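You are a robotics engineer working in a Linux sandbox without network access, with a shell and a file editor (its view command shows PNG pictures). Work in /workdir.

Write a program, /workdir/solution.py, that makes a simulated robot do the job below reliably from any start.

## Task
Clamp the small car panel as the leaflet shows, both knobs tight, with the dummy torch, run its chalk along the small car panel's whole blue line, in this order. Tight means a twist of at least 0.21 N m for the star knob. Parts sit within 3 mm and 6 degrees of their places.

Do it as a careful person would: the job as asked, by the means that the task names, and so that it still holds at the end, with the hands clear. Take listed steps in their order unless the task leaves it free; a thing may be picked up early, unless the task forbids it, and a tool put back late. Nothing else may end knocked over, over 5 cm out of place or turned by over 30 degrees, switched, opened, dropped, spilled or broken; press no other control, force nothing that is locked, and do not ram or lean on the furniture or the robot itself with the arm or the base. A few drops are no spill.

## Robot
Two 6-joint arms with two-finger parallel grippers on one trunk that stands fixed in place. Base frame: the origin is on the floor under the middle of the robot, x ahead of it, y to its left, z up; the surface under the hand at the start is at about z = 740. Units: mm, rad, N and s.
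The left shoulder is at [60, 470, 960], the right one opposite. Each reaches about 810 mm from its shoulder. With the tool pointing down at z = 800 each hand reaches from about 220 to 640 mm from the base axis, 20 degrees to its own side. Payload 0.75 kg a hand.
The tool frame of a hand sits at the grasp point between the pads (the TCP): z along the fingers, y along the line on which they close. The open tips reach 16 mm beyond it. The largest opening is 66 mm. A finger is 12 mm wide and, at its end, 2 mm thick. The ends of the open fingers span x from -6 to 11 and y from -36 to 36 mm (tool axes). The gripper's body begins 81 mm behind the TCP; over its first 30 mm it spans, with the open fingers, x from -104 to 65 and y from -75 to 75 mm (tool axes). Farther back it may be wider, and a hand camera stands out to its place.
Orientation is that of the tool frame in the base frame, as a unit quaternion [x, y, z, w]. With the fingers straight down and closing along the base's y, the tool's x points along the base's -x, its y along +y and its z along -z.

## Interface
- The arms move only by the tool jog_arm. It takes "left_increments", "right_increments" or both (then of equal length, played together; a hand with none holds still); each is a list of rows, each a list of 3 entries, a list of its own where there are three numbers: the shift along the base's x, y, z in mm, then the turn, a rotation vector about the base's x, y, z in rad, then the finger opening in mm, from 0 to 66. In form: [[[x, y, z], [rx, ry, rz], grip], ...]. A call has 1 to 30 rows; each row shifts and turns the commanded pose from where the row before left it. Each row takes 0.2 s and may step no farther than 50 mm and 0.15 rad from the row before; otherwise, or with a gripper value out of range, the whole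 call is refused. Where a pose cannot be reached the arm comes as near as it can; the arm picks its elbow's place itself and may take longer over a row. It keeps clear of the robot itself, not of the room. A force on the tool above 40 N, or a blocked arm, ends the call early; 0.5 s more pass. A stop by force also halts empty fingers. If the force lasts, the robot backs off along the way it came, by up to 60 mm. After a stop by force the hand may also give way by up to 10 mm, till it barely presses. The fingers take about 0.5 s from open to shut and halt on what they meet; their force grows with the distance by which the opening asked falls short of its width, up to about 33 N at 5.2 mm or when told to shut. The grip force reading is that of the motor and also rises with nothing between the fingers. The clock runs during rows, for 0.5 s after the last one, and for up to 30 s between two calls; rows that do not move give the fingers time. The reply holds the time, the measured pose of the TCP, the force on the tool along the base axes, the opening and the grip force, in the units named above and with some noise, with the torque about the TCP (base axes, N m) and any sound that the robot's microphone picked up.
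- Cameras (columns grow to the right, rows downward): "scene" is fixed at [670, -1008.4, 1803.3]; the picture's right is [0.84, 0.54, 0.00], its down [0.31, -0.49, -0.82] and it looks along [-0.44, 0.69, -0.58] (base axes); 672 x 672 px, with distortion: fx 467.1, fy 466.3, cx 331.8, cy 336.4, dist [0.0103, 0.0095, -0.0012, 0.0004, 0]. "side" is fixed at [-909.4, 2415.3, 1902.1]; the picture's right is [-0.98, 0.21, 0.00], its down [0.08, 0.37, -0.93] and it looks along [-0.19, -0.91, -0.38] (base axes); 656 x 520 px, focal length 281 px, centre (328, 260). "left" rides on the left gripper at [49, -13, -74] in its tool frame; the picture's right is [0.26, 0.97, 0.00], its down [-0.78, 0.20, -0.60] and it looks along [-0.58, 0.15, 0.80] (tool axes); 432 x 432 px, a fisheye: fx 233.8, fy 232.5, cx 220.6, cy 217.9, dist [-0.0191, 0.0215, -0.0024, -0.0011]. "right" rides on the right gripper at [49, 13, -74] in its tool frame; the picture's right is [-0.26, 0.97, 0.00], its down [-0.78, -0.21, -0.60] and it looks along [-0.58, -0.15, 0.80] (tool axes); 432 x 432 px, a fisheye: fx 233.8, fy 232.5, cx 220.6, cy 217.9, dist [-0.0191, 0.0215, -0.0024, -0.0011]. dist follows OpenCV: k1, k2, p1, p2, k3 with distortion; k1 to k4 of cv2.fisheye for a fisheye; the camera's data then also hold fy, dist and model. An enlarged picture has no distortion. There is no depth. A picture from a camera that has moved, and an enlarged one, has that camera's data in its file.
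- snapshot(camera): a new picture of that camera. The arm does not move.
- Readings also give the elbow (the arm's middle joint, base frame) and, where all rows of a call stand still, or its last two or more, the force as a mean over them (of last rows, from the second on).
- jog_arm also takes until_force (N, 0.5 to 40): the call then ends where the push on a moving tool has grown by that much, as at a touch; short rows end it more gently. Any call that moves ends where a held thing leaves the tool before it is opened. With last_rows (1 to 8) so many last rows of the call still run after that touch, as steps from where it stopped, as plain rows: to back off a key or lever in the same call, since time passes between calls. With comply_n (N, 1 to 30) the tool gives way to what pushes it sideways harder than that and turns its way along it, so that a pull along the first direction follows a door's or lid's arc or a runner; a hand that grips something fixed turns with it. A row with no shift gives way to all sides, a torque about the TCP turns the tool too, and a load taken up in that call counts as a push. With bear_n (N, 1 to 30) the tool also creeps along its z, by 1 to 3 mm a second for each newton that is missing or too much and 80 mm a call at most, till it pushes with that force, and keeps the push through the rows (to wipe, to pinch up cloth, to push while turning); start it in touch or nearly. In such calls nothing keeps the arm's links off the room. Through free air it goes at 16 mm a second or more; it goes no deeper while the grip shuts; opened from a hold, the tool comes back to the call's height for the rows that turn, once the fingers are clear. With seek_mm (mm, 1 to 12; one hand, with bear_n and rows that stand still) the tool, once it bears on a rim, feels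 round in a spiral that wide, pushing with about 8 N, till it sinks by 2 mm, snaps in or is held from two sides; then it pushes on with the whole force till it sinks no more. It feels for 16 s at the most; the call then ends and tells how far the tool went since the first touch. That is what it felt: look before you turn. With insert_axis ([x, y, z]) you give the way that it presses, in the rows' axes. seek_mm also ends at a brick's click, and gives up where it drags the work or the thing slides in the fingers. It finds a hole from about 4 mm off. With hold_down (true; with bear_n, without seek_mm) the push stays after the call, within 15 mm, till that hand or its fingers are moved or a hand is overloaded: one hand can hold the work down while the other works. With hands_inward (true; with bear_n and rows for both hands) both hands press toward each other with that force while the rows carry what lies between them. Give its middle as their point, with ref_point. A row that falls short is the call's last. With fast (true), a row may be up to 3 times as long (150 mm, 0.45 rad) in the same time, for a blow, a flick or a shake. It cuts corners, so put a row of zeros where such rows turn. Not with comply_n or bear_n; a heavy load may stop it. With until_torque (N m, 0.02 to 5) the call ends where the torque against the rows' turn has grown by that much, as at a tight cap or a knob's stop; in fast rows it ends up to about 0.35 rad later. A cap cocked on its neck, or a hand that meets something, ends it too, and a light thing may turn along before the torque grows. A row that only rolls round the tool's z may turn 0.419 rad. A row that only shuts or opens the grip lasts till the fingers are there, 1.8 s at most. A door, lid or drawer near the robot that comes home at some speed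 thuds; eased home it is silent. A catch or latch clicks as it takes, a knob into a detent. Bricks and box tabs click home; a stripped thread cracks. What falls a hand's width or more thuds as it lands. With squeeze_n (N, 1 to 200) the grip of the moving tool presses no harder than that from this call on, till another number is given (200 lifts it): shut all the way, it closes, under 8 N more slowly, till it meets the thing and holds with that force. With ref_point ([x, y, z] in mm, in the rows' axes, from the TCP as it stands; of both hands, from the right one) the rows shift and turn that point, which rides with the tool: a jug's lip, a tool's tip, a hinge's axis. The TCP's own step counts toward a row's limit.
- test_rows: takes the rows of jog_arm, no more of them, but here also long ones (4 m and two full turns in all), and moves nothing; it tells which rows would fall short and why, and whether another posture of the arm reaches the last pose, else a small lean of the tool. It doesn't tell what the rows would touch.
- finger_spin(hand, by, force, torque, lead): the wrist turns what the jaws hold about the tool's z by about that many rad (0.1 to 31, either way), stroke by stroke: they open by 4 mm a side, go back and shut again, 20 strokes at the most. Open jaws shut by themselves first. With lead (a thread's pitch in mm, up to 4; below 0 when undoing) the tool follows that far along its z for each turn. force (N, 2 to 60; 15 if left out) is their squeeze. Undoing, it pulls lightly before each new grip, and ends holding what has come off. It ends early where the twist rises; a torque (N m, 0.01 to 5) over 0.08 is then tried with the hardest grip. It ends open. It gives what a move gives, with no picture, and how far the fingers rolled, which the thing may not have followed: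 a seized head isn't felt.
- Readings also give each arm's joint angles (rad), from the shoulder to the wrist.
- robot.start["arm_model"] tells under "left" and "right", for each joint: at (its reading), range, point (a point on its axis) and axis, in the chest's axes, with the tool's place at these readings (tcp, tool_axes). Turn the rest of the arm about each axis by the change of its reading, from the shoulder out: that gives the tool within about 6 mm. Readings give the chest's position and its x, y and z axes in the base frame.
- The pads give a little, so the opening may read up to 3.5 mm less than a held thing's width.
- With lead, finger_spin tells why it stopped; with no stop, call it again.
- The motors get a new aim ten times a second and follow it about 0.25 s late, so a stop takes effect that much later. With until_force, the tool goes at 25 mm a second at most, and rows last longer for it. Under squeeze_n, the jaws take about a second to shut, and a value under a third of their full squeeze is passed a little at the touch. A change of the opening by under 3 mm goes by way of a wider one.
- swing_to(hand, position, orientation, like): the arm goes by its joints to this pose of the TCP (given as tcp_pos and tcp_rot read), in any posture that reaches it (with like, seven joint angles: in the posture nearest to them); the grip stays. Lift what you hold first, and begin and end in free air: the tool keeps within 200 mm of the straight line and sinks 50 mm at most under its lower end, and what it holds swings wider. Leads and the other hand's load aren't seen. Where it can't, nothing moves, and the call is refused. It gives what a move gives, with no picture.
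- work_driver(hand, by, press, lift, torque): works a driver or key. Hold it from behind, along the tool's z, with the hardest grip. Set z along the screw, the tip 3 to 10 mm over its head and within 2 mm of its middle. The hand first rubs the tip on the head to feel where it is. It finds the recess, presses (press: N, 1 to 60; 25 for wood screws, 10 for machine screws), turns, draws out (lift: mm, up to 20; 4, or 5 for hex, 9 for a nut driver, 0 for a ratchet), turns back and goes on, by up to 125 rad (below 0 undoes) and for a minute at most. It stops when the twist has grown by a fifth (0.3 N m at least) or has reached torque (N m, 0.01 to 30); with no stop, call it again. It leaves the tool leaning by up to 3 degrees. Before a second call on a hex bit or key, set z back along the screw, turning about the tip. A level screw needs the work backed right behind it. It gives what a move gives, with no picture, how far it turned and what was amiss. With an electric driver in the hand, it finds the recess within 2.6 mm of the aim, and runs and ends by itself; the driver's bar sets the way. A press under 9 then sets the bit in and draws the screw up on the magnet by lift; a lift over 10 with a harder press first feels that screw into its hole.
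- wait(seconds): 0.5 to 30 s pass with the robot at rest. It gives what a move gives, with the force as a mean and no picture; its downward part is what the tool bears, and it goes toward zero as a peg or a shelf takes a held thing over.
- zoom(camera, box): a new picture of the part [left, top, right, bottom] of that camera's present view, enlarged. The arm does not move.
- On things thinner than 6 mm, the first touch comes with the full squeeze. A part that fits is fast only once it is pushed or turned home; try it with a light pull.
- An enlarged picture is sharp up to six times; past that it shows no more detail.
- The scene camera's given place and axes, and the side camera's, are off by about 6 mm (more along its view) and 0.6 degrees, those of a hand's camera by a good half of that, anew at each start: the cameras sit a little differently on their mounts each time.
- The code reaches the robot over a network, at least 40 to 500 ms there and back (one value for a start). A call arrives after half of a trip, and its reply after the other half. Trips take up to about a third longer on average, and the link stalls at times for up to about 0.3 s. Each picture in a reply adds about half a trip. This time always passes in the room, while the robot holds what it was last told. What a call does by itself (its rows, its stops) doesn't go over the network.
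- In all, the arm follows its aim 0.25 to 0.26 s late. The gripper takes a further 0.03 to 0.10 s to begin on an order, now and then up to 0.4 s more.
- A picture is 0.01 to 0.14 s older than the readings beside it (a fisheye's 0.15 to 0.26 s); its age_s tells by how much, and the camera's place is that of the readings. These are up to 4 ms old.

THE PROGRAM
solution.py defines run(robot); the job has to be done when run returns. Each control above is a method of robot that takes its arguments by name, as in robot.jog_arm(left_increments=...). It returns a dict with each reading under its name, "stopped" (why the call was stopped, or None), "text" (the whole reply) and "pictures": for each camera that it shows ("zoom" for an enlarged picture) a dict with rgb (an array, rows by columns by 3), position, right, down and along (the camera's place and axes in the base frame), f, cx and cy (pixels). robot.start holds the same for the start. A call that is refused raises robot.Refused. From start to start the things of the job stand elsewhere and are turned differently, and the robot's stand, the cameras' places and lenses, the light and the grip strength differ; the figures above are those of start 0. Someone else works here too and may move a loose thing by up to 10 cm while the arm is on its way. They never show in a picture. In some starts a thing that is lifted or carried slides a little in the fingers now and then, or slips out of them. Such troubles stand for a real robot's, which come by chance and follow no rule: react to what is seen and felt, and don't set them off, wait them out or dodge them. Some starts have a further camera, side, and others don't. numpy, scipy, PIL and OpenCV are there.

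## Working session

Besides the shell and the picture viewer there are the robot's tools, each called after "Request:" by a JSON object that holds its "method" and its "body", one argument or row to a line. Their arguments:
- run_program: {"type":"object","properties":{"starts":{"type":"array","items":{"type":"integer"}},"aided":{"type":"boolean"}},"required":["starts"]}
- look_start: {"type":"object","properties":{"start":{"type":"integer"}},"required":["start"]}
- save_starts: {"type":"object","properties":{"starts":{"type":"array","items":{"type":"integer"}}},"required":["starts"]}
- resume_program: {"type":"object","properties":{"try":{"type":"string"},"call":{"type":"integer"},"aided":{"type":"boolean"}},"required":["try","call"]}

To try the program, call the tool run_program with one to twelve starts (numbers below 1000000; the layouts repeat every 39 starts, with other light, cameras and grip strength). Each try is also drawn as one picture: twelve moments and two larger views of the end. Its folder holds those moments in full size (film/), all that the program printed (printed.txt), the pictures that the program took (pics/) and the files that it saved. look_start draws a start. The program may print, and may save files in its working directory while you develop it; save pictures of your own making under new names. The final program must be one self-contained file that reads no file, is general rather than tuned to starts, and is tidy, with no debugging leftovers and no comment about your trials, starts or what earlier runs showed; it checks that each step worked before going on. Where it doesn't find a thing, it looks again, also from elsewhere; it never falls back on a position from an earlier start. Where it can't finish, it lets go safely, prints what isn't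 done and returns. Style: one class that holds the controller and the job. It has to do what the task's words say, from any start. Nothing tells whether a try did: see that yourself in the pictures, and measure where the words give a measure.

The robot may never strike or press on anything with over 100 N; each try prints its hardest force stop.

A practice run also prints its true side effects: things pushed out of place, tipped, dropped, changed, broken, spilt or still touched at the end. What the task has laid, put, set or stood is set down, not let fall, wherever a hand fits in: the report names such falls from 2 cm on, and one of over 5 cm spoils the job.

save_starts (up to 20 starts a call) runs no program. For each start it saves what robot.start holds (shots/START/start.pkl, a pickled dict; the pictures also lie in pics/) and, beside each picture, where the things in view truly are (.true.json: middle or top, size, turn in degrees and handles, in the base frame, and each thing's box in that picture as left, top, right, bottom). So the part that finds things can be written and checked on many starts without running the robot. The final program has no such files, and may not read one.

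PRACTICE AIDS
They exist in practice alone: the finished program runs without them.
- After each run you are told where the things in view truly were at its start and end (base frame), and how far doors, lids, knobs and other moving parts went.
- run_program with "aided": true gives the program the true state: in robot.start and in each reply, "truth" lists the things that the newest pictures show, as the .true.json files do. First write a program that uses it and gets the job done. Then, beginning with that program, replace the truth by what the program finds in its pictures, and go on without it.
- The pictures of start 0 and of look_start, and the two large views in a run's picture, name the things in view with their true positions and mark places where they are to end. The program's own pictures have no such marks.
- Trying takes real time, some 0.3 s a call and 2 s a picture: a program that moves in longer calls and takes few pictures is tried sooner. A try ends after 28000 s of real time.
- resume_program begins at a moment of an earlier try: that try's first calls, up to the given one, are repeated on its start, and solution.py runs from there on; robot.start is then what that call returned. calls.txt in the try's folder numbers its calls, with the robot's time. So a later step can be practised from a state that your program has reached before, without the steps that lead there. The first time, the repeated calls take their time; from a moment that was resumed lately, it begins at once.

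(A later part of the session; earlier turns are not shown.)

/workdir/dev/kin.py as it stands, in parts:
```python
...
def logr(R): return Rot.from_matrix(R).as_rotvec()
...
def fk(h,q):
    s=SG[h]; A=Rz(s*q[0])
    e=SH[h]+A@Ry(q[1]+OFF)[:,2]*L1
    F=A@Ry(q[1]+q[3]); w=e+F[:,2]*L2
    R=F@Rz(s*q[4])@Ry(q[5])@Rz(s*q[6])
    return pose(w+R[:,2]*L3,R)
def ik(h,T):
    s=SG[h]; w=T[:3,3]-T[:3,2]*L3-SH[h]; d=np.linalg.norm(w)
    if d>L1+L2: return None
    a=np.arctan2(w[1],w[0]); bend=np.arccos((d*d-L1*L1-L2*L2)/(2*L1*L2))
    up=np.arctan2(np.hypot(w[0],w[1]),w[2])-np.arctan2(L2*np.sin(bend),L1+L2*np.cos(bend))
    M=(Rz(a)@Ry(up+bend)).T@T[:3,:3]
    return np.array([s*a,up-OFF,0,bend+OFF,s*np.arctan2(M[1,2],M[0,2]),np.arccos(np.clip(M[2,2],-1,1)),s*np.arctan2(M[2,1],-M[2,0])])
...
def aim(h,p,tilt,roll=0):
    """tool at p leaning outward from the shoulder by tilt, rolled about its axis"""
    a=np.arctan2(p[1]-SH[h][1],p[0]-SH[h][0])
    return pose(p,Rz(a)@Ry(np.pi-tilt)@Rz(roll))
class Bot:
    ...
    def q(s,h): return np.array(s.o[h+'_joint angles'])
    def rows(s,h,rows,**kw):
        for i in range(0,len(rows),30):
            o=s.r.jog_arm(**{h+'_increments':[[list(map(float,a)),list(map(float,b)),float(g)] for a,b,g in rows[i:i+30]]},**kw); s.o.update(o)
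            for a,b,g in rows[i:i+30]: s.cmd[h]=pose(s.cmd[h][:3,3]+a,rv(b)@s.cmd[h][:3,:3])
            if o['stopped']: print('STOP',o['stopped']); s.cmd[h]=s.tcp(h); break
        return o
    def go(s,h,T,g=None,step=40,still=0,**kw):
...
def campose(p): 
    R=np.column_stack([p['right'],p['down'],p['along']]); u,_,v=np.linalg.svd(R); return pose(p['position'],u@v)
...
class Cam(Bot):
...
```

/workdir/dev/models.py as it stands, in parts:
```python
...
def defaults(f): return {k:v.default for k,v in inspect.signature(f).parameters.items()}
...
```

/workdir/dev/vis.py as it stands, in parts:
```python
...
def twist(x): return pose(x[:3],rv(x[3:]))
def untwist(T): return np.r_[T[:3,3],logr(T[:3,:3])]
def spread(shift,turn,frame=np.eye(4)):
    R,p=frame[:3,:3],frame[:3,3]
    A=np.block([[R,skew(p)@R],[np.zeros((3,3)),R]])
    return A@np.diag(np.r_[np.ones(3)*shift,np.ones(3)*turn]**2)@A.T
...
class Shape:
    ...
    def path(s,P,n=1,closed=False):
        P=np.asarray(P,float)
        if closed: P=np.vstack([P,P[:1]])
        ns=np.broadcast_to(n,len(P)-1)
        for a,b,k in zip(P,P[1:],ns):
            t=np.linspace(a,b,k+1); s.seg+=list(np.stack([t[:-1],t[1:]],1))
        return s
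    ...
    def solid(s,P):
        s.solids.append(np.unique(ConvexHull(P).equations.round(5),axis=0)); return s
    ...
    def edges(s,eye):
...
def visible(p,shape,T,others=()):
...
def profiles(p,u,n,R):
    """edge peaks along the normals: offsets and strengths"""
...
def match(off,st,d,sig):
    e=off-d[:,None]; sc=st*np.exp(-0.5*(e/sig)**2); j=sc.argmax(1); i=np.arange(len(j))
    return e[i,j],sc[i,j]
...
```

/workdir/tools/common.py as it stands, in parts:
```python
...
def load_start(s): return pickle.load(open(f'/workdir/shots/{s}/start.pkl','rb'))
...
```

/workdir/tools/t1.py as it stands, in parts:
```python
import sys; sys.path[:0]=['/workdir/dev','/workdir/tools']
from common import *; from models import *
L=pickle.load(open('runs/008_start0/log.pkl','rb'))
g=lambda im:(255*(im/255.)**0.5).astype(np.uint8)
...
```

Request:
{"method": "run_program", "body": {
  "starts": [0,3]
}}

```text
start 0: the program ran to its end; ended at 377 s after 184 calls; force stops 0; side effects: none; picture: runs/012_start0/film.png
truly, at the start (base frame, mm): trim jig middle [505.0, -5.0, 777.0], turned -94.0 degrees; jig rail middle [409.0, 393.0, 756.0], turned -90.0 degrees; locating pin middle [411.0, 263.0, 763.0], turned 70.0 degrees; jig rail middle [408.0, 318.0, 756.0], turned -90.0 degrees; locating pin middle [335.0, 198.0, 763.0], turned -71.0 degrees; small car panel middle [556.0, 322.0, 771.0], turned -90.0 degrees; jig strap middle [396.0, -266.0, 751.0], turned 17.0 degrees; jig strap middle [315.0, 37.0, 746.0], turned 146.0 degrees; thrust collar middle [313.0, -321.0, 744.0], turned 66.0 degrees; thrust collar middle [511.0, -417.0, 744.0], turned -10.0 degrees; star knob middle [519.0, -294.0, 756.0], turned -26.0 degrees; star knob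 middle [582.0, -387.0, 752.0], turned 77.0 degrees; dummy torch middle [581.0, -318.0, 810.0], turned -90.0 degrees; blue clamp tray middle [497.0, -277.0, 772.0], turned -90.0 degrees; blue panel tray middle [456.0, 322.0, 749.0], turned -90.0 degrees
truly, at the end (base frame, mm): trim jig middle [505.0, -5.0, 777.0], turned -94.0 degrees; jig rail middle [409.0, 393.0, 756.0], turned -90.0 degrees; locating pin middle [411.0, 263.0, 763.0], turned 70.0 degrees; jig rail middle [408.0, 318.0, 756.0], turned -90.0 degrees; locating pin middle [335.0, 198.0, 763.0], turned -71.0 degrees; small car panel middle [556.0, 322.0, 771.0], turned -90.0 degrees; jig strap middle [396.0, -266.0, 751.0], turned 17.0 degrees; jig strap middle [315.0, 37.0, 746.0], turned 146.0 degrees; thrust collar middle [313.0, -321.0, 744.0], turned 66.0 degrees; thrust collar middle [511.0, -417.0, 744.0], turned -10.0 degrees; star knob middle [519.0, -294.0, 756.0], turned -26.0 degrees; star knob middle [582.0, -387.0, 752.0], turned 77.0 degrees; dummy torch middle [581.0, -318.0, 810.0], turned -90.0 degrees; blue panel tray middle [456.0, 322.0, 749.0], turned -90.0 degrees; blue clamp tray middle [497.0, -277.0, 772.0], turned -90.0 degrees; black hose middle [408.0, -645.0, 744.0]

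start 3: the program ran to its end; ended at 403 s after 184 calls; force stops 0; side effects: tj collar0 on the floor; picture: runs/012_start3/film.png
truly, at the start (base frame, mm): trim jig middle [520.0, 28.0, 777.0], turned -89.0 degrees; jig rail middle [420.0, 436.0, 756.0], turned -89.0 degrees; locating pin middle [292.0, 91.0, 758.0], turned 16.0 degrees; jig rail middle [435.0, 371.0, 756.0], turned -91.0 degrees; locating pin middle [349.0, 310.0, 763.0], turned 161.0 degrees; small car panel middle [583.0, 374.0, 771.0], turned -91.0 degrees; jig strap middle [341.0, -46.0, 746.0], turned 82.0 degrees; jig strap middle [315.0, -148.0, 746.0], turned 155.0 degrees; thrust collar middle [343.0, -373.0, 744.0], turned -180.0 degrees; thrust collar middle [474.0, -307.0, 749.0], turned 20.0 degrees; star knob middle [371.0, 127.0, 751.0], turned -22.0 degrees; star knob middle [363.0, -237.0, 756.0], turned 151.0 degrees; dummy torch middle [554.0, -275.0, 810.0], turned -90.0 degrees; blue clamp tray middle [470.0, -235.0, 772.0], turned -90.0 degrees; blue panel tray middle [483.0, 375.0, 749.0], turned -91.0 degrees
truly, at the end (base frame, mm): trim jig middle [520.0, 28.0, 777.0], turned -89.0 degrees; jig rail middle [420.0, 436.0, 756.0], turned -89.0 degrees; locating pin middle [292.0, 91.0, 758.0], turned 16.0 degrees; jig rail middle [435.0, 371.0, 756.0], turned -91.0 degrees; locating pin middle [349.0, 310.0, 763.0], turned 161.0 degrees; small car panel middle [583.0, 374.0, 771.0], turned -91.0 degrees; jig strap middle [341.0, -46.0, 746.0], turned 82.0 degrees; jig strap middle [311.0, -148.0, 746.0], turned 153.0 degrees; thrust collar middle [189.0, -440.0, 4.0], turned -168.0 degrees; thrust collar middle [254.0, -381.0, 749.0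], turned -46.0 degrees; star knob middle [371.0, 127.0, 751.0], turned -22.0 degrees; star knob middle [274.0, -251.0, 756.0], turned 85.0 degrees; dummy torch middle [314.0, -443.0, 810.0], turned -171.0 degrees; blue clamp tray middle [319.0, -348.0, 772.0], turned -157.0 degrees; blue panel tray middle [483.0, 375.0, 749.0], turned -91.0 degrees; black hose middle [408.0, -595.0, 744.0]
```

```bash
cd /workdir; cat runs/012_start*/log.txt
```

```text
l 0 (330, 400, 850) [-1.3  1.5 -1.1] [ 0.5 -0.1 -0.2] [-0.4  0.5  0. ] [-0.5 -0.1  0.3] [ 0.6 -0.  -0.2] w [-0.3  0.  -0.8] d [ 0.8 -0.3 -6.3] d [  1.7  -0.4 -13.5] [1. 6. 1.]
l 0 (400, 200, 860) [-1.4  2.6 -3.5] [-0.4 -0.2  0.2] [ 0.3  1.1 -0.1] [ 0.1  0.6 -0.3] [-0.4 -1.2 -0.4] w [-0.9 -1.4 -0.9] d [ 0.1 -1.6 -7.2] d [ -1.4  -1.5 -12.8] [ 1. 13.  0.]
l 0 (480, 150, 880) [-2.8  3.8 -6.9] [ 0.4 -0.4  0.1] [-0.7 -1.   0.4] [0.3 0.2 0.2] [0.2 0.2 1.6] w [-0.3 -0.1  0.9] d [ 0.7 -0.2 -5.6] d [  0.3  -0.4 -11.9] [ 0. 12.  1.]
l 0 (570, 80, 880) [-2.   2.5 -7.3] [-1.6  0.1 -1. ] [ 0.5 -0.2  0.5] [-0.1  1.7  0.4] [ 0.  -1.5 -0.5] w [-0.7 -1.8 -2.9] d [ 0.  -2.  -8.1] d [ -0.   -1.8 -13.2] [-1. 18. -1.]
l 0 (640, 60, 880) [ -4.5   4.5 -11. ] [ 2.2 -1.4  1.5] [-0.7  0.5  0.4] [ 0.1  0.1 -1.1] [ 0.8 -0.8  0.3] w [ 0.1 -1.4 -0.9] d [-0.1 -1.1 -6.2] d [ -0.8  -1.5 -13.1] [ 0. 19.  7.]
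l 1 (330, 400, 850) [-1.4  1.6 -0.8] [-0.1 -0.3  0.7] [-0.8  0.7 -0.5] [ 0.2 -0.7  0.7] [-1.4 -0.4 -1. ] w [-1.8 -0.6 -1.4] d [-0.4 -0.5 -7.5] d [  0.2  -0.7 -13.5] [ 2.  4. -1.]
l 1 (400, 200, 860) [-3.   0.2 -2.9] [-0.1  0.8 -1. ] [-0.1 -0.6  0.2] [-0.  -0.4  0.3] [ 0.2  0.  -0.7] w [-0.3 -0.3 -1.3] d [ 0.4 -0.3 -5.9] d [  0.5  -0.3 -13. ] [-2. 10.  0.]
l 1 (480, 150, 880) [-2.7  1.9 -5.8] [-1.6  0.1  0.7] [ 0.5 -0.7  0.7] [ 0.5  0.2 -1.7] [-0.1 -1.5 -0.4] w [-0.5 -1.8 -1.1] d [ 0.1 -1.7 -6. ] d [  0.5  -1.9 -12.4] [ 4. 15.  3.]
l 1 (570, 80, 880) [-4.   1.4 -8.3] [ 0.4  0.4 -0.6] [0.4 0.1 0.2] [-1.1  0.1  1.4] [ 0.4 -0.4 -0.9] w [ 0.4 -0.8 -1.5] d [ 1.3 -0.7 -7.1] d [  0.4  -0.8 -14.5] [-2. 23. -3.]
l 1 (640, 60, 880) [-3.5  3.5 -9.7] [-0.2 -1.   0.9] [ 0.3  1.3 -1.2] [ 0.7 -1.6  0.1] [-0.5  0.5  0.2] w [-0.6  0.4 -1. ] d [-1.1  0.2 -5.8] d [ -0.7   0.3 -12.8] [-4. 20.  2.]
r 0 (330, 400, 850) [-0.6 -2.5 -0.6] [ 1.4  0.6 -0.1] [-1.3  1.7  1. ] [ 0.2 -0.9 -1.7] [-0.4  0.3  0.1] w [-1.   0.4 -0.4] d [-0.8  0.4 -6. ] d [ -0.4   0.4 -11.7] [ 2.  2. -1.]
r 0 (400, 200, 860) [-0.9 -1.8 -2.4] [-0.1  0.1 -0.7] [-1.2 -0.3  0.7] [ 1.4 -0.2  0.2] [ 0.2  0.4 -1.4] w [-0.4  0.6 -2.1] d [-0.5  0.4 -7.4] d [ -0.6   0.6 -13. ] [-2.  8. -0.]
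r 0 (480, 150, 880) [-1.1 -2.9 -3.7] [-0.6  0.7  0.1] [-0.3  0.7 -0.3] [ 0.7 -0.2 -1.6] [-1.3 -0.2  0.5] w [-2.  -0.1 -0.6] d [-1.3 -0.  -5.9] d [ -0.3   0.2 -11.6] [-2. 11.  1.]
r 0 (570, 80, 880) [-3.2 -1.9 -7.2] [-0.3 -0.2 -0.5] [-0.1 -0.2  1.4] [ 0.5 -0.  -1.4] [ 0.5 -0.6 -1.1] w [ 0.1  0.2 -2.3] d [ 0.4  0.1 -5.1] d [  0.3   0.1 -13.1] [ 3. 15. -5.]
r 0 (640, 60, 880) [-2.5 -2.7 -9.3] [-0.6 -0.5 -0.1] [-0.6  0.5  0.3] [-0.1 -1.  -0.8] [ 0.7 -0.1 -0.7] w [ 0.5  0.  -1.7] d [ 1.1  0.7 -5.2] d [ -0.3   1.1 -13.7] [ 3. 20. -3.]
r 1 (330, 400, 850) [-2.8 -0.1 -0.5] [ 1.1 -1.1 -0.1] [-0.1 -0.2 -0.1] [-0.5 -0.1  0.7] [ 0.1  1.6 -1.2] w [-0.4  2.  -1.6] d [-0.6  2.  -7.5] d [ -0.2   1.9 -12.6] [-1.  4. -1.]
r 1 (400, 200, 860) [-2.9 -0.4 -2.1] [-0.6 -0.1  0. ] [-0.1 -0.6  0. ] [1.3 0.6 0.2] [-0.1  0.1 -0.7] w [-0.7  0.2 -1.5] d [-1.   0.2 -8. ] d [ -1.    0.2 -14.6] [ 1. 11. -0.]
r 1 (480, 150, 880) [-3.6 -0.9 -5.1] [1.8 0.7 0.1] [-1.5 -0.1  0.1] [-0.4  1.  -0.4] [ 0.5 -1.9  0.3] w [ 0.  -1.6 -0.7] d [-0.  -1.  -5.6] d [  0.7  -0.3 -12.5] [-4. 10. -1.]
r 1 (570, 80, 880) [-3.1 -1.1 -7.3] [-0.2 -0.3  0.1] [-0.1 -0.1  0.5] [ 0.1 -0.6  0. ] [-0.4 -0.4 -0.1] w [-0.7 -0.1 -1.5] d [-0.7 -0.1 -7.2] d [ -0.6   0.3 -13.7] [ 3. 17. -2.]
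r 1 (640, 60, 880) [-4.4 -1.8 -9.7] [ 1.2 -0.1  0.8] [-0.8  0.7  0.7] [ 0.2 -0.8 -1.2] [-0.5  0.1 -1.2] w [-0.6  0.4 -2.5] d [-0.2  0.5 -6. ] d [ -0.3   0.5 -13.2] [ 5. 22.  1.]
l 0 (330, 400, 850) [-1.  -0.3 -0.8] [-0.3  0.   0.1] [-0.3  0.1  0.2] [-0.3 -0.3  0.1] [ 0.4  0.  -1.2] w [-0.3 -0.2 -1.4] d [ 0.8 -0.1 -7.4] d [  0.6  -0.4 -13. ] [-1.  6. -1.]
l 0 (400, 200, 860) [-2.   2.1 -3. ] [0.3 0.2 0. ] [ 0.6  0.1 -0.5] [-1.8 -1.8  1.6] [ 1.8  0.6 -0.6] w [ 1.2  0.4 -1.9] d [ 1.3  0.3 -8.2] d [  1.6   0.2 -14.8] [ 1. 11. -2.]
l 0 (480, 150, 880) [-3.3  3.8 -4.7] [-0.2 -1.4 -2.3] [-1.2  0.2  0.8] [ 1.8 -0.   0.9] [-0.2 -0.1 -0.4] w [-0.7 -0.2 -1.2] d [-0.5 -0.6 -6.2] d [ -0.3  -0.6 -13.4] [ 2. 18.  0.]
l 0 (570, 80, 880) [-4.6  1.5 -9.3] [ 2.   2.3 -0.1] [ 0.7 -1.5  1.3] [-1.5 -0.2  0.3] [ 0.  -0.4  0.2] w [-0.5 -0.5 -1.1] d [ 0.2 -0.7 -7.1] d [  0.7  -0.8 -14.3] [-3. 17.  0.]
l 0 (640, 60, 880) [-2.7  0.9 -9.9] [-1.8  1.2 -1.8] [-0.8  0.3  0.4] [-0.3  0.9  0.4] [ 1.8 -0.5  1.8] w [ 1.3 -0.9  0.1] d [ 1.7 -0.6 -5.8] d [  1.   -0.9 -11.4] [-4. 17. -1.]
l 1 (330, 400, 850) [-2.7  0.5 -1.4] [ 0.6  0.6 -0.1] [ 0.2 -0.7  0.1] [-0.6 -0.2  0.7] [ 0.3  0.1 -0.9] w [-0.4  0.1 -1.2] d [-1.2 -0.1 -7.2] d [ -1.1  -0.5 -13.7] [-1.  6.  1.]
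l 1 (400, 200, 860) [-2.6 -0.1 -4.6] [-0.8  1.3  0.2] [ 0.5 -1.6  1. ] [-0.3  1.5  0.8] [-0.2 -0.1  0.4] w [-0.6 -0.4  0. ] d [-0.9 -0.2 -7.3] d [  0.3  -0.5 -13.2] [-1. 11. -2.]
l 1 (480, 150, 880) [-4.9  1.2 -5. ] [ 1.2  0.3 -0.9] [ 0.1 -1.2  0.1] [ 0.3 -0.6 -0.6] [0.2 0.7 0.5] w [-0.5  0.4 -0.3] d [ 0.1  0.2 -7.2] d [ -0.3   0.2 -13.8] [-0. 16.  1.]
l 1 (570, 80, 880) [-5.1  1.  -9.8] [2.  0.5 1.3] [ 0.6 -0.1  1.5] [-1.5  0.3 -0.3] [ 0.1 -0.7  0.1] w [-0.5 -1.  -1.1] d [-0.1 -1.2 -7.9] d [  0.6  -1.2 -13.5] [ 0. 18.  4.]
l 1 (640, 60, 880) [-3.9  2.8 -9.4] [ 0.6 -1.  -2.8] [-0.6 -0.2  1. ] [ 0.6 -0.1  1.5] [-1.3 -0.2 -0.1] w [-1.6 -0.4 -1.6] d [-1.7 -0.7 -9.3] d [ -0.7  -0.6 -14.2] [-2. 23. -0.]
r 0 (330, 400, 850) [-0.2 -0.3 -1.3] [-0.8  0.   0.4] [ 0.3 -0.5  0.9] [-0.7 -0.1 -0.7] [ 1.5 -0.4  0.3] w [ 0.7 -0.3 -0.2] d [ 0.8 -0.  -6.6] d [  1.3  -0.1 -13.8] [-1.  6.  5.]
r 0 (400, 200, 860) [-1.3 -4.  -2.3] [ 0.1  1.7 -1. ] [-0.2  1.3  0.1] [ 0.4 -2.2  1.1] [-1.   0.4 -0.3] w [-1.6  0.7 -1.1] d [-1.3  0.9 -7.1] d [ -1.    1.2 -14.2] [1. 7. 2.]
r 0 (480, 150, 880) [-1.3 -3.9 -3.5] [-1.   1.9  0.1] [-0.8 -0.7 -1.1] [ 1.5 -0.7  0.7] [0.2 0.5 0.3] w [-0.4  0.5 -0.9] d [-0.1  0.5 -6.4] d [  0.2   0.6 -13.9] [ 1. 14.  1.]
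r 0 (570, 80, 880) [-2.1 -2.6 -6. ] [-0.3 -1.2 -1.2] [-1.3  0.1 -0.9] [-0.4 -1.7  0.5] [ 1.9  2.  -0.5] w [ 1.4  2.3 -2.2] d [ 1.9  2.7 -7.3] d [  1.    2.4 -13. ] [ 0. 16.  3.]
r 0 (640, 60, 880) [-4.9 -2.8 -6.5] [ 1.5 -0.5 -2.2] [1.  0.  0.5] [-0.1  0.4 -1.4] [ 0.3 -0.6 -2.5] w [-0.3 -0.1 -4.1] d [ -1.2  -0.3 -10.5] d [ -0.1   0.1 -14.2] [ 2. 17. -3.]
r 1 (330, 400, 850) [-2.1 -0.8  0.3] [-0.2 -1.5 -0.7] [ 0.6  1.  -0.9] [ 0.2 -0.5  1.7] [-2.1  0.6 -0.8] w [-2.9  0.8 -1.9] d [-0.9  1.3 -7.4] d [ -0.3   1.6 -14.1] [-1.  4. -1.]
r 1 (400, 200, 860) [-3.7 -2.3 -2.5] [0.5 0.8 0.3] [ 1.1  1.3 -0.7] [-0.7 -1.1  1.1] [ 0.9  0.3 -1.6] w [ 0.2  0.4 -2.7] d [ 0.1  0.4 -7.3] d [ -0.7   0.9 -14.2] [-1.  6.  2.]
r 1 (480, 150, 880) [-4.1 -2.5 -5. ] [-0.3  1.5 -1.1] [1.9 0.  2.3] [ 0.4 -1.  -0.5] [-1.7  1.9 -0.7] w [-2.2  2.1 -2.1] d [-0.6  2.1 -7.3] d [ -0.8   2.  -14.4] [-0. 12. -1.]
r 1 (570, 80, 880) [-4.7 -2.9 -7. ] [2.2 0.2 0.1] [-0.6 -1.8 -1. ] [-0.1  2.2  1.6] [-0.9  0.2 -2. ] w [-1.1  0.4 -3. ] d [-0.2  0.3 -7.3] d [  0.1   0.6 -13. ] [ 1. 18.  1.]
r 1 (640, 60, 880) [-4.  -1.3 -9.5] [ 0.3 -0.6  2.1] [-0.3 -0.5 -1.1] [0.  1.2 0.1] [ 0.8 -0.8 -3. ] w [ 0.6 -0.2 -3.9] d [ 1.1  0.1 -7. ] d [  0.3   0.  -13.6] [ 1. 19. -0.]
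```

View /workdir/tmp/a.png

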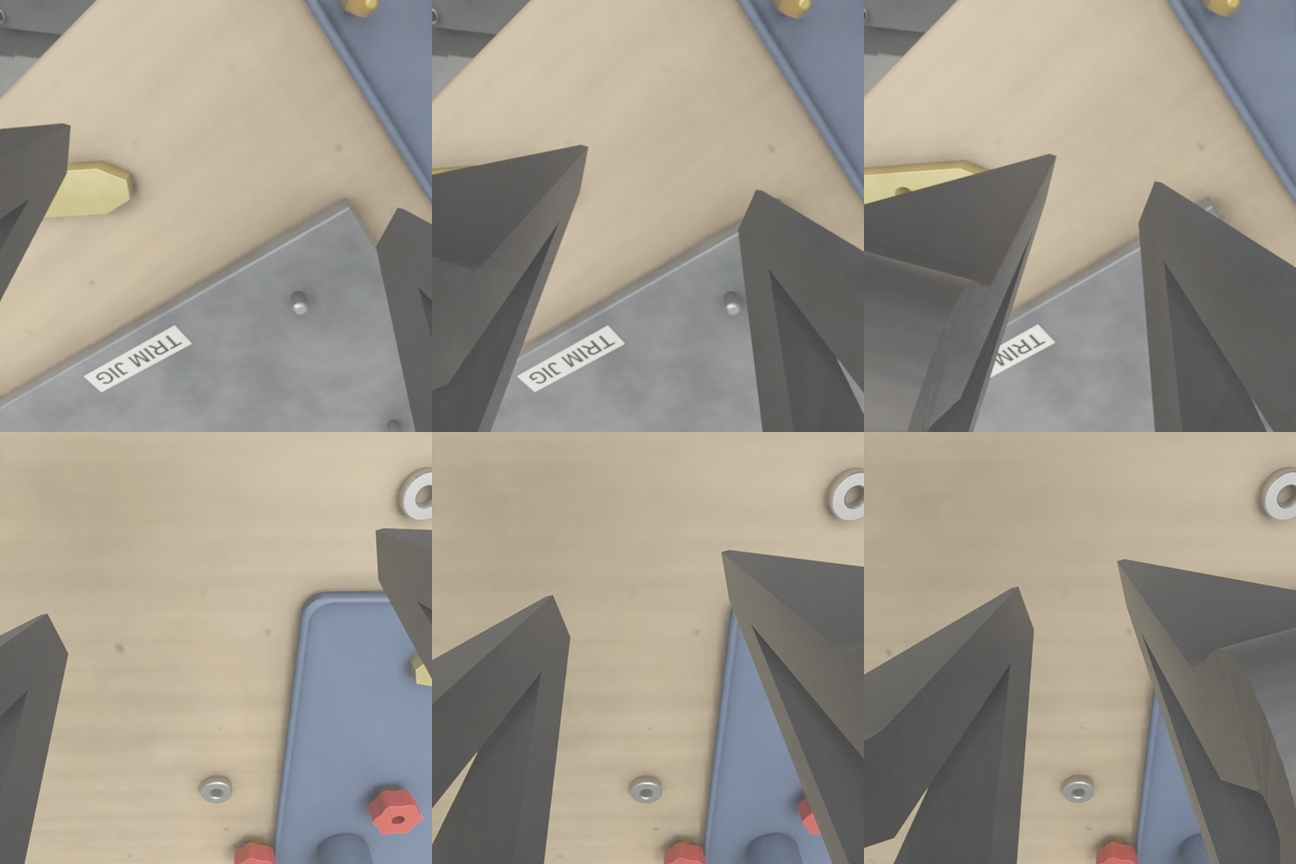

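```bash
cd /workdir; cat > solution.py <<'E'
import sys,os; sys.path.insert(0,'/workdir/dev')
from vis import *
def run(robot):
    sys.stdout=open('log.txt','w',buffering=1); np.set_printoptions(precision=1)
    b=Cam(robot); log=[]; Z=np.zeros(3); rng=np.random.default_rng(0)
    def swing(h,T): o=robot.swing_to(hand=h,position=list(T[:3,3]),orientation=list(Rot.from_matrix(T[:3,:3]).as_quat())); b.o.update(o); b.cmd[h]=T
    for h,sg in (('left',1),('right',-1)): swing(h,aim(h,np.array([300,420*sg,1000.]),0.1))
    h='left'; T=aim(h,np.array([520,150,920.]),0.4); b.go(h,T); q0=ik(h,T); U=np.array([0,0,3.])
    for v in 'abcdefgh':
        E=[]
        for i in range(24):
            T=fk(h,q0+rng.normal(size=7)*[0,0,0,0,.006,.006,.006]); C=b.cmd[h]; d=T[:3,3]-C[:3,3]; r=logr(T[:3,:3]@C[:3,:3].T)
            if v=='a': b.rows(h,[(d,r,66)])
            if v=='b': b.rows(h,[(d+U,r,66),(-U,Z,66)])
            if v=='c': b.rows(h,[(d+U,r,66)]); b.rows(h,[(-U,Z,66)])
            if v=='d': b.rows(h,[(d,r,66),(Z,Z,66),(Z,Z,66)])
            if v=='e': b.rows(h,[(d,Z,66)])
            if v=='f': b.rows(h,[(d,r,66)]); b.rows(h,[(Z,Z,66)])
            if v=='g': swing(h,T)
            if v=='h': b.rows(h,[(d+3*U,r,66),(-U,Z,66),(-U,Z,66),(-U,Z,66)])
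            E.append((b.q(h)-ik(h,b.cmd[h]))*1000)
        E=np.array(E); print(v,E.mean(0),E.std(0),np.round(E[:,5]).astype(int))
E
```

```text
(no output)
```

Request:
{"method": "run_program", "body": {
  "starts": [0]
}}

```text
start 0: the program ran to its end; ended at 248 s after 243 calls; force stops 0; side effects: none; picture: runs/013_start0/film.png
truly, at the start (base frame, mm): trim jig middle [505.0, -5.0, 777.0], turned -94.0 degrees; jig rail middle [409.0, 393.0, 756.0], turned -90.0 degrees; locating pin middle [411.0, 263.0, 763.0], turned 70.0 degrees; jig rail middle [408.0, 318.0, 756.0], turned -90.0 degrees; locating pin middle [335.0, 198.0, 763.0], turned -71.0 degrees; small car panel middle [556.0, 322.0, 771.0], turned -90.0 degrees; jig strap middle [396.0, -266.0, 751.0], turned 17.0 degrees; jig strap middle [315.0, 37.0, 746.0], turned 146.0 degrees; thrust collar middle [313.0, -321.0, 744.0], turned 66.0 degrees; thrust collar middle [511.0, -417.0, 744.0], turned -10.0 degrees; star knob middle [519.0, -294.0, 756.0], turned -26.0 degrees; star knob middle [582.0, -387.0, 752.0], turned 77.0 degrees; dummy torch middle [581.0, -318.0, 810.0], turned -90.0 degrees; blue clamp tray middle [497.0, -277.0, 772.0], turned -90.0 degrees; blue panel tray middle [456.0, 322.0, 749.0], turned -90.0 degrees
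truly, at the end (base frame, mm): trim jig middle [505.0, -5.0, 777.0], turned -94.0 degrees; jig rail middle [409.0, 393.0, 756.0], turned -90.0 degrees; locating pin middle [411.0, 263.0, 763.0], turned 70.0 degrees; jig rail middle [408.0, 318.0, 756.0], turned -90.0 degrees; locating pin middle [335.0, 198.0, 763.0], turned -71.0 degrees; small car panel middle [556.0, 322.0, 771.0], turned -90.0 degrees; jig strap middle [396.0, -266.0, 751.0], turned 17.0 degrees; jig strap middle [315.0, 37.0, 746.0], turned 146.0 degrees; thrust collar middle [313.0, -321.0, 744.0], turned 66.0 degrees; thrust collar middle [511.0, -417.0, 744.0], turned -10.0 degrees; star knob middle [519.0, -294.0, 756.0], turned -26.0 degrees; star knob middle [582.0, -387.0, 752.0], turned 77.0 degrees; dummy torch middle [581.0, -318.0, 810.0], turned -90.0 degrees; blue panel tray middle [456.0, 322.0, 749.0], turned -90.0 degrees; blue clamp tray middle [497.0, -277.0, 772.0], turned -90.0 degrees; black hose middle [408.0, -645.0, 744.0]
```

```bash
cd /workdir; cat runs/013_start*/log.txt
```

```text
a [-1.3 13.   0.  10.8  0.1  3.1 -2.4] [0.5 1.9 0.  1.4 3.5 3.8 4. ] [ 2  8  5  4 -2  2  0 10  1 -4  9  0  5  5  4 -1  0  5  3  7  3  6  5 -3]
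b [-0.8 15.7  0.   8.2 -1.   3.8 -0.7] [0.  0.5 0.  1.9 3.3 4.9 5.2] [-3 -1  5 11  1  0  5  6 10  5  2  0 -2  2 -4  5  8  0  1  9  9 -3 16  6]
c [-0.8 16.1  0.   6.8 -1.7  3.7 -0.4] [0.  0.  0.  1.5 4.1 4.  4.2] [ 8  5  3  6  1  3  2  2  9 -2 -5 -2  8  8 13  5 -2  3  3  7  1  5  4  5]
d [-0.8 16.5  0.   8.  -1.9  2.2  0.5] [0.  0.7 0.  1.  3.7 4.4 4.8] [-1  0 10 10  4 -3  5 -3  1  0  1  0  5  2  0  8  2  8  8  5 -6  2  0 -5]
e [ 0.5 16.8  0.  12.4 -3.7 -0.6  1.6] [1.3 4.1 0.  6.8 2.8 2.2 2.1] [-4 -1 -3  2  3  2 -1 -3  1 -3 -2  2  0 -4 -2 -2  0  1  0  2 -2 -1  4 -3]
f [-0.8 16.1  0.  12.3 -1.8  0.9 -0.1] [0.  0.  0.  1.9 2.7 3.7 5.4] [ 5  4 -4  1  2 -5 -4  4 -2  1  1  1 -4  6  2  3  1  4 -4 -3  9  0  1  5]
g [-0.8 16.1  0.   9.5 -0.6  1.9 -0. ] [0.  0.  0.  0.9 3.3 4.8 4.9] [ 6  8 -4  1  4 -7  0 12  2  8  3 -1  3  6 -3 -2 -4 -1  4  1  6 10 -3 -2]
h [-0.8 16.1  0.   4.8 -0.4  3.3  0.1] [0.  0.  0.  2.8 3.2 3.  5. ] [ 1  4  3  7  4  9  3  3  5  2  2  4  2  2  1  0  0  5  5  2  0  9 -4  9]
```

```bash
cd /workdir; cat tools/kinerr2.py tools/kinerr3.py; time python3 tools/kinerr3.py | cut -c1-250
```

```text
import sys; sys.path[:0]=['tools','dev']
from common import *; from models import *
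from scipy.optimize import least_squares
D=pickle.load(open('tmp/kinerr.pkl','rb'))
JI=[0,1,3,4,5,6]
def grav(h,q):
    s=SG[h];A=Rz(s*q[0]);e=A@Ry(q[1]+OFF)[:,2]*L1;F=A@Ry(q[1]+q[3]);w=e+F[:,2]*L2;T=fk(h,q);z=T[:3,2];g=np.array([0,0,-1.])
    c=z*100-T[:3,0]*8
    tq=lambda r,ax:np.cross(r,g)@ax/1000
    a5=(F@Rz(s*q[4]))[:,1]
    return np.array([0,tq(e*.6+(e+w)*.5*.8+(w+c),A[:,1]),tq((w-e)*.4+(w-e+c),A[:,1]),tq(c,s*F[:,2])*10,tq(c,a5)*10,tq(-T[:3,0]*1000,s*z)])
for s in D:
  for h in SH:
    d=[o for o in D[s] if o['h']==h and o['score']>.66]
    M=inv(fk(h,load_start(s)['arm_model'][h]['at']))@campose(load_start(s)['pictures'][h])
    Q=[ik(h,o['cam']@inv(M)) for o in d]
    GR=[grav(h,q) for q in Q]
    DQ=[np.sign(Q[i]-Q[i-1])[JI] if i else np.zeros(6) for i in range(len(Q))]
    for model in ('off','off+grav','off+grav+sign+dir','off+grav+sign+dir+free'):
        def res(x,raw=False):
            r=[];Jp=d[0]['J']@twist(x[:6]*[1,1,1,.01,.01,.01]);Mm=M@twist(x[6:12]*[1,1,1,.01,.01,.01])
            for o,q,g,dq in zip(d,Q,GR,DQ):
                q=q.copy()
                if 'off' in model: q[JI]+=x[12:18]*.01
                if 'grav' in model: q[JI]+=x[18:24]*.01*g
                if 'sign' in model: q[JI]+=x[24:30]*.01*np.tanh(g*10)
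                if 'dir' in model: q[JI]+=x[30:36]*.01*dq
                E=inv(fk(h,q))@Jp@inv(o['T'])@inv(Mm); r.append(untwist(E)*[1,1,1,1000,1000,1000])
            r=np.array(r)
            if raw: return r
            return np.r_[(r*[1,1,1,.2,.2,.2]).ravel(),x[:6]/([20,20,20,2,2,2] if 'free' in model else [.5,.5,.1,.01,.01,.5]),x[6:12]/[3,3,3,.6,.6,.6],x[12:]/5]
        so=least_squares(res,np.zeros(36),loss='soft_l1',max_nfev=15); r=res(so.x,True)
        print(s,h,model,len(d),'mad',np.median(abs(r),0)*1.48,'p90',np.percentile(abs(r),90,axis=0))
    print('   jig',so.x[:6],'mount',so.x[6:12],'off',so.x[12:18]*10,'grav',so.x[18:24]*10,'sign',so.x[24:30]*10,'dir',so.x[30:]*10)
import sys; sys.path[:0]=['tools','dev']
from common import *; from models import *
D=pickle.load(open('tmp/kinerr.pkl','rb'))
np.set_printoptions(precision=1,formatter={'float':lambda v:'%6.1f'%v})
for s,h in ((10,'right'),):
    d=[o for o in D[s] if o['h']==h and o['score']>.55]
    M=inv(fk(h,load_start(s)['arm_model'][h]['at']))@campose(load_start(s)['pictures'][h])
    for o in d:
        Tr=o['cam']@inv(M); Tt=o['J']@inv(o['T'])@inv(M); q=ik(h,Tr)
        w=logr(Tt[:3,:3]@Tr[:3,:3].T)*1000; dp=Tt[:3,3]-Tr[:3,3]
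        R5=Tr[:3,:3]@Rz(-SG[h]*q[6])
        print(' '.join('%5.2f'%v for v in q[[0,1,3,4,5,6]]),'base',dp,w,'l5',dp@R5,w@R5,'%.2f'%o['score'], '%.1f'%(np.sqrt(np.trace(o['C'][3:,3:]))*1000))
 0.85  0.58  1.35  0.09  0.93 -2.61 base [  -2.0    9.2    7.2] [   5.0  -37.9   -8.8] l5 [  -6.9    8.3   -4.9] [  25.1  -30.2   -0.3] 0.75 1.7
 1.16  0.16  1.91 -0.71  0.66 -1.96 base [ -11.3   15.8    6.9] [  38.3  -31.3   21.5] l5 [ -18.4    5.6   -7.4] [  30.6  -44.3   -4.4] 0.77 3.0
 1.22  0.41  1.26 -0.30  1.18 -2.18 base [  -4.4   12.3    9.8] [  31.3  -46.6  -10.6] l5 [ -13.2    4.8   -8.4] [  39.5  -39.4   12.6] 0.78 3.8
 0.95  0.42  1.24 -0.06  1.25 -1.79 base [   1.3    7.1    8.7] [  13.3  -44.2  -17.5] l5 [  -8.5    2.5   -7.1] [  32.5  -35.0   12.4] 0.79 3.5
 0.85  0.39  1.26  0.01  1.14 -2.54 base [  -0.0    6.8    8.6] [   7.8  -36.7  -18.6] l5 [  -7.7    4.7   -6.3] [  27.2  -30.4    9.5] 0.75 3.8
 0.94  0.49  1.51  0.26  0.67 -1.87 base [  -1.8    7.6    9.2] [   7.2  -34.3   -3.3] l5 [  -7.2    8.4   -4.9] [  17.0  -28.4  -11.9] 0.80 3.3
 1.01  0.53  1.57 -0.36  0.56 -1.19 base [  -6.4   11.9   10.3] [  27.5  -28.6    9.4] l5 [ -13.5    6.7   -7.8] [  15.8  -37.2   -5.4] 0.80 2.4
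 1.14  0.58  1.13 -0.41  1.29 -1.26 base [  -2.9   10.3   10.0] [  32.2  -52.3   -6.4] l5 [ -10.0    1.9  -10.6] [  40.0  -42.4   20.4] 0.78 3.1
 1.10  0.90  0.71 -0.16  1.39 -1.03 base [  -0.6    7.1    9.2] [  14.5  -57.3  -16.8] l5 [  -7.4    2.1   -8.7] [  47.5  -35.3   16.2] 0.80 3.0
 0.75  0.44  1.35  0.28  1.09 -1.18 base [  -0.5    1.5    4.1] [  -5.6  -44.0  -20.4] l5 [  -1.4    2.5   -3.3] [  34.2  -34.7    3.2] 0.72 2.5
 1.12  0.16  1.94 -0.53  0.49 -0.32 base [  -6.5    7.9    9.3] [  33.7  -22.2   17.3] l5 [ -11.4    2.9   -7.2] [  14.8  -40.8   -7.1] 0.83 2.5
 1.18  0.16  1.76 -0.60  0.88 -0.68 base [  -4.1    7.6   12.5] [  41.6  -29.2   13.4] l5 [ -10.3   -2.3  -11.0] [  25.0  -45.8    6.5] 0.79 3.3
 0.79  0.45  1.23  0.18  1.03 -0.95 base [  -0.9    1.7    5.0] [   0.6  -40.1  -20.2] l5 [  -2.4    2.7   -3.9] [  31.1  -32.4    1.9] 0.79 3.1
 1.09  0.49  1.26 -0.15  1.03 -0.58 base [  -3.1    4.9   10.1] [  31.0  -41.3   -7.3] l5 [  -6.7    3.3   -8.9] [  27.2  -44.2    4.8] 0.78 3.1
 1.06  0.25  1.72 -0.10  0.67 -0.21 base [  -4.2    3.8    7.0] [  28.4  -35.8    4.3] l5 [  -4.9    4.8   -5.9] [  16.5  -41.8   -9.4] 0.79 2.6
 1.03  0.48  1.55 -0.29  0.63  0.12 base [  -7.4    5.9    7.0] [  27.8  -35.6    7.3] l5 [  -6.3    7.0   -7.0] [  20.6  -40.3   -6.8] 0.78 2.1
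 0.85  0.64  0.85  0.05  1.33 -0.57 base [  -0.0    1.4    5.3] [   8.7  -43.7  -28.0] l5 [  -2.7    1.2   -4.6] [  34.3  -36.5   16.3] 0.79 3.5
 1.05  0.66  0.84 -0.05  1.41 -0.30 base [  -2.9    3.4    6.4] [  20.5  -47.3  -27.8] l5 [  -3.0    3.9   -6.1] [  36.6  -40.1   22.0] 0.79 3.3
 0.52  0.17  1.96  0.97  0.62 -0.89 base [  -7.7   -1.2   -3.7] [ -21.5  -26.9   -7.8] l5 [   7.5   -4.2    0.2] [  15.6  -26.8  -16.9] 0.76 2.5
 0.94  0.40  1.53 -0.03  0.80  0.59 base [  -8.2    4.4    4.5] [  18.3  -42.8   -4.9] l5 [  -0.8    9.1   -4.9] [  24.6  -39.6   -4.0] 0.81 2.4
 0.97  0.53  1.33 -0.11  0.83  0.35 base [  -7.3    4.8    6.0] [  19.3  -45.1   -7.9] l5 [  -3.1    8.1   -6.1] [  30.3  -39.4   -1.1] 0.78 2.3
 1.01  0.61  0.97 -0.06  1.33  0.42 base [  -5.7    2.7    4.5] [  22.8  -57.3  -20.5] l5 [  -0.4    5.9   -4.9] [  40.9  -48.4   14.4] 0.79 2.8
 0.82  0.10  2.01  0.71  0.41  0.45 base [  -9.7    2.5    1.9] [   0.3  -31.6   -1.8] l5 [   7.8    6.1   -2.2] [   3.6  -25.3  -18.7] 0.81 2.7
 1.01 -0.12  2.30 -0.54  0.24  0.96 base [ -12.3    6.5    5.4] [  30.5  -15.5   19.9] l5 [  -9.1   10.0   -6.4] [   4.0  -38.6   -8.0] 0.77 2.7
 1.10  0.70  0.71 -0.26  1.48  1.16 base [  -8.2    4.7    7.4] [  23.0  -56.1  -23.2] l5 [  -2.6    7.3   -9.2] [  45.2  -40.4   23.3] 0.80 3.4
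 1.10  0.25  2.08 -1.41  0.33  2.96 base [ -18.3   12.0    3.8] [  24.7    1.8   34.4] l5 [ -20.6   -0.9   -8.0] [  19.3  -36.7   -8.6] 0.69 2.2
 0.76  0.38  1.52  0.32  0.94  1.41 base [  -8.6    4.9    2.4] [ -12.6  -48.0  -15.8] l5 [   3.8    9.5   -0.7] [  39.3  -33.9   -4.8] 0.77 3.1
 0.65  0.37  1.59  0.48  0.76  1.33 base [  -9.7    4.9    4.1] [ -17.2  -30.1  -10.1] l5 [   6.1    9.5   -2.5] [  26.8  -22.0   -9.9] 0.77 2.9
 0.81  0.82  0.70  0.15  1.38  1.38 base [  -7.1    6.2    4.0] [  -7.5  -39.6  -30.6] l5 [  -0.3    9.9   -2.5] [  39.4  -26.0   18.1] 0.78 2.7
 0.92  0.45  1.59 -0.14  0.64  1.71 base [ -10.5   10.4    6.6] [  15.9  -37.1    1.7] l5 [  -6.3   13.5   -6.3] [  20.9  -33.7   -7.6] 0.77 2.2
 1.11  0.56  1.29 -0.23  0.89  1.92 base [  -0.8   -4.9   -6.7] [ 114.2    3.6   15.5] l5 [   7.1    0.4    4.4] [ -41.0 -104.8   25.2] 0.63 3.3
 0.77  0.34  1.45  0.38  1.03  1.99 base [  -7.5    6.2    2.3] [  -8.1  -41.1  -21.4] l5 [   2.2    9.8    0.7] [  33.8  -32.7    0.0] 0.80 4.6
 1.19  0.70  0.71 -0.25  1.47  2.01 base [ -10.1    9.2    6.1] [  24.9  -49.3  -22.7] l5 [  -6.5   11.1   -7.6] [  42.2  -36.1   21.9] 0.83 4.0
 0.70  0.71  1.27  0.61  0.85  2.07 base [  -6.3    6.1    2.9] [ -18.4  -31.5   -9.1] l5 [   3.5    8.5    1.1] [  28.3  -22.6  -10.2] 0.78 1.8
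 0.86  0.40  1.54  0.14  0.79  2.18 base [  -8.7    9.7    5.9] [   7.2  -38.5  -10.0] l5 [  -2.5   13.6   -3.4] [  23.2  -32.9   -3.8] 0.76 3.4
 0.70  0.44  1.28  0.32  1.24  2.77 base [  -2.2    4.8    3.7] [  -9.2  -38.7  -27.7] l5 [  -1.5    6.1   -1.7] [  33.7  -32.5   12.5] 0.75 4.0
real	0m0.793s
user	0m0.460s
sys	0m0.141s
```

```bash
cd /workdir; sed -i "s/for model in (.*/for model in ('off+grav',):/" tools/kinerr2.py; time python3 tools/kinerr2.py | cut -c1-260 | sed 's/sign.*//'
cat > tools/fitfinger.py <<'E'
import sys; sys.path[:0]=['/workdir/dev','/workdir/tools']
from common import *; from models import *; import vis
vis.FINGER.clear()
def fingers(w,zt=16.,xa=-1.5,xb=8.5,y0=0.,y2=1.3,xc=-11.,xd=16.,y1=2.,xf=16.,y3=12.,zb=-15):
    s=Shape()
    for sg in (1,-1):
        P=(np.array([[xc,y1,zb],[xa,y0,zt],[xb,y0,zt],[xd,y1,zb],[xb,y2,zt],[xf,y3,zb],[xa,y2,zt],[xc,y3,zb]])+[0,w/2,0])*[1,sg,1]
        s.path(P[[0,1,2,4,5]],[20,8,1,20]).solid(P)
    return s
L=[p for p in pickle.load(open('runs/008_start0/log.pkl','rb')) if p['tag']=='fing' and p['width']>30]
G=[]
for h in SH:
    M=inv(fk(h,load_start(0)['arm_model'][h]['at']))@campose(load_start(0)['pictures'][h]); print(h,M.round(4).tolist())
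    G.append([[p for p in L if p['hand']==h],M,inv(M),(0,h)])
    for s in range(20):
        d=load_start(s); p=dict(d['pictures'][h]); p.update(width=d[h+'_width'],mount=M); G.append([[p],M,inv(M),(s,h)])
par=defaults(fingers); par.pop('w'); free=[k for k in par if k!='zb']
info=np.linalg.inv(spread(2.5,0.005))
for sig in (10,8,6,5,4,3,2,2,1.5,1.5,1,1,1):
    n=len(free); N=n+6*len(G); H=np.eye(N)*0.05; g=np.zeros(N); Q=[]
    for k,(pics,M,T,_) in enumerate(G):
        ix=np.r_[0:n,n+6*k:n+6*k+6]; I0=np.linalg.inv(spread(2.5,0.005,M)); H[np.ix_(ix[n:],ix[n:])]+=I0; g[ix[n:]]-=I0@untwist(M@T)
        for p in pics:
            sg=sig*(1 if p.get('model') else 2)
            I,P,u,nn,w=visible(p,fingers(p['width'],**par),T); off,st=profiles(p,u,nn,int(2.5*sg+1)); e,sc=match(off,st,np.zeros(len(u)),sg)
            _,J=jac(p,T,P,nn); K=np.stack([((fingers(p['width'],**{**par,f:par[f]+.02}).edges(None).mean(1)[I]-P)*J[:,:3]).sum(1)/.02 for f in free],1)
            A=np.c_[K,J]; W=w*sc/sg**2*2; H[np.ix_(ix,ix)]+=A.T@(W[:,None]*A); g[ix]+=A.T@(W*e)
        Q.append((w*sc).sum()/w.sum())
    d=np.linalg.solve(H,g)
    for f,x in zip(free,d): par[f]+=float(x)
    for k in range(len(G)): G[k][2]=G[k][2]@twist(d[n+6*k:n+6*k+6])
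print({k:round(v,2) for k,v in par.items()},np.sqrt(np.diag(np.linalg.inv(H)))[:n]); print(np.array(Q))
E=np.array([untwist(inv(M)@inv(T))*[1,1,1,100,100,100] for _,M,T,_ in G]); print(E.mean(0),E.std(0))
for e,g in zip(E,G):
    if g[3][0] in (0,6,10): print(g[3],e)
E
python3 tools/fitfinger.py
```

```text
0 left off+grav 34 mad [1.65 0.81 0.87 3.98 6.85 2.64] p90 [ 2.5   2.14  1.55  7.78 12.09  3.31]
   jig [-0.53 -4.04 -0.    0.   -0.    1.2 ] mount [-2.04 -1.49  2.33  0.34 -0.77 -0.25] off [-11.96  18.4  -20.07  12.1   58.35 -45.36] grav [  0.   -10.1   17.72   3.34  -2.03  -0.72] 
0 right off+grav 36 mad [0.85 0.4  0.51 3.34 5.45 2.44] p90 [0.99 0.91 1.25 4.69 6.52 3.82]
   jig [-2.01  4.51  0.04 -0.   -0.    1.03] mount [ 0.26  1.98  3.54 -0.65  0.34  0.15] off [  1.37  -0.54  -9.18   8.27  -7.9  -55.39] grav [ 0.   -0.22  8.44  4.32 -2.91 -1.83] 
10 left off+grav 30 mad [1.2  0.86 1.02 4.17 5.97 1.73] p90 [2.37 1.71 1.83 8.06 9.31 3.07]
   jig [ 0.83  0.44  0.02 -0.    0.    0.1 ] mount [-1.77  0.81 -7.19  0.32 -0.13 -0.01] off [-23.69   1.06  -3.11  56.1   -7.63 -19.13] grav [ 0.   -5.5  31.2  -3.06 -9.72  6.27] 
10 right off+grav 35 mad [0.8  0.82 0.77 3.73 5.22 1.42] p90 [1.55 1.53 1.4  3.87 7.39 2.87]
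   jig [-0.72  0.77  0.01 -0.   -0.    0.99] mount [-3.49 -1.57 -2.28 -0.25 -0.05  0.08] off [ 25.66 -14.04   0.91 -45.42 -28.06  40.79] grav [ 0.    4.42 10.52 10.4  -3.19 -3.01] 
6 left off+grav 34 mad [0.97 1.03 0.97 6.14 5.96 2.04] p90 [1.78 1.71 1.62 7.82 9.95 4.4 ]
   jig [ 0.35  0.78  0.03 -0.   -0.   -0.89] mount [-0.3   2.66  4.05  0.45 -0.07  0.  ] off [  7.6   -0.    -1.21 -12.78 -12.56 -36.62] grav [ 0.   -3.12 12.15  3.84 -1.41  2.7 ] 
6 right off+grav 36 mad [1.15 1.03 0.76 3.98 4.37 2.23] p90 [1.77 1.74 1.26 5.82 5.58 3.3 ]
   jig [ 0.66 -0.25  0.   -0.    0.    0.37] mount [-1.35  0.46 -1.85 -0.73  0.06  0.01] off [  4.24   7.83  -0.74 -19.96   0.69 -45.91] grav [ 0.   -2.37 -3.26  0.15 -1.39  0.75] 
left [[0.2581, -0.774, -0.5782, 48.8874], [0.9661, 0.2074, 0.1536, -12.6632], [0.0011, -0.5982, 0.8013, -73.8485], [0.0, 0.0, 0.0, 1.0]]
right [[-0.2554, -0.7746, -0.5786, 47.6163], [0.9668, -0.2045, -0.1529, 13.4686], [0.0001, -0.5985, 0.8011, -73.6659], [0.0, 0.0, 0.0, 1.0]]
{'zt': 16.1, 'xa': -1.59, 'xb': 8.31, 'y0': -0.03, 'y2': 1.69, 'xc': -12.33, 'xd': 16.0, 'y1': 2.89, 'xf': 14.75, 'y3': 14.91, 'zb': -15} [0.36 0.35 0.34 0.05 0.11 0.38 4.47 0.08 0.35 0.32]
[0.96 0.96 0.97 0.95 0.94 0.95 0.96 0.96 0.95 0.95 0.94 0.95 0.9  0.95 0.96 0.95 0.93 0.96 0.96 0.95 0.96 0.97 0.96 0.97 0.92 0.96 0.98 0.94 0.95 0.62 0.99 0.96 0.96 0.98 0.97 0.98 0.98 0.96 0.98
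 0.98 0.79 0.96]
[-0.82  0.03  0.02  0.01 -0.07  0.29] [1.88 2.38 3.61 0.24 0.19 0.38]
(0, 'left') [-2.23 -0.77  2.71  0.7  -0.7  -0.43]
(0, 'left') [-2.79 -1.11  2.54  0.3  -0.13 -0.33]
(6, 'left') [-0.95  2.41  3.95  0.17  0.    0.29]
(10, 'left') [-2.21 -0.24 -6.16  0.19  0.07 -0.07]
(0, 'right') [-0.37  2.36  1.63 -0.63  0.27  0.17]
(0, 'right') [-0.09  2.5   1.71 -0.42  0.05  0.12]
(6, 'right') [-2.38 -0.27 -0.34 -0.23 -0.33  0.95]
(10, 'right') [-3.91 -0.97 -3.78 -0.06 -0.18  0.19]
real	0m8.442s
user	0m8.458s
sys	0m0.059s
```

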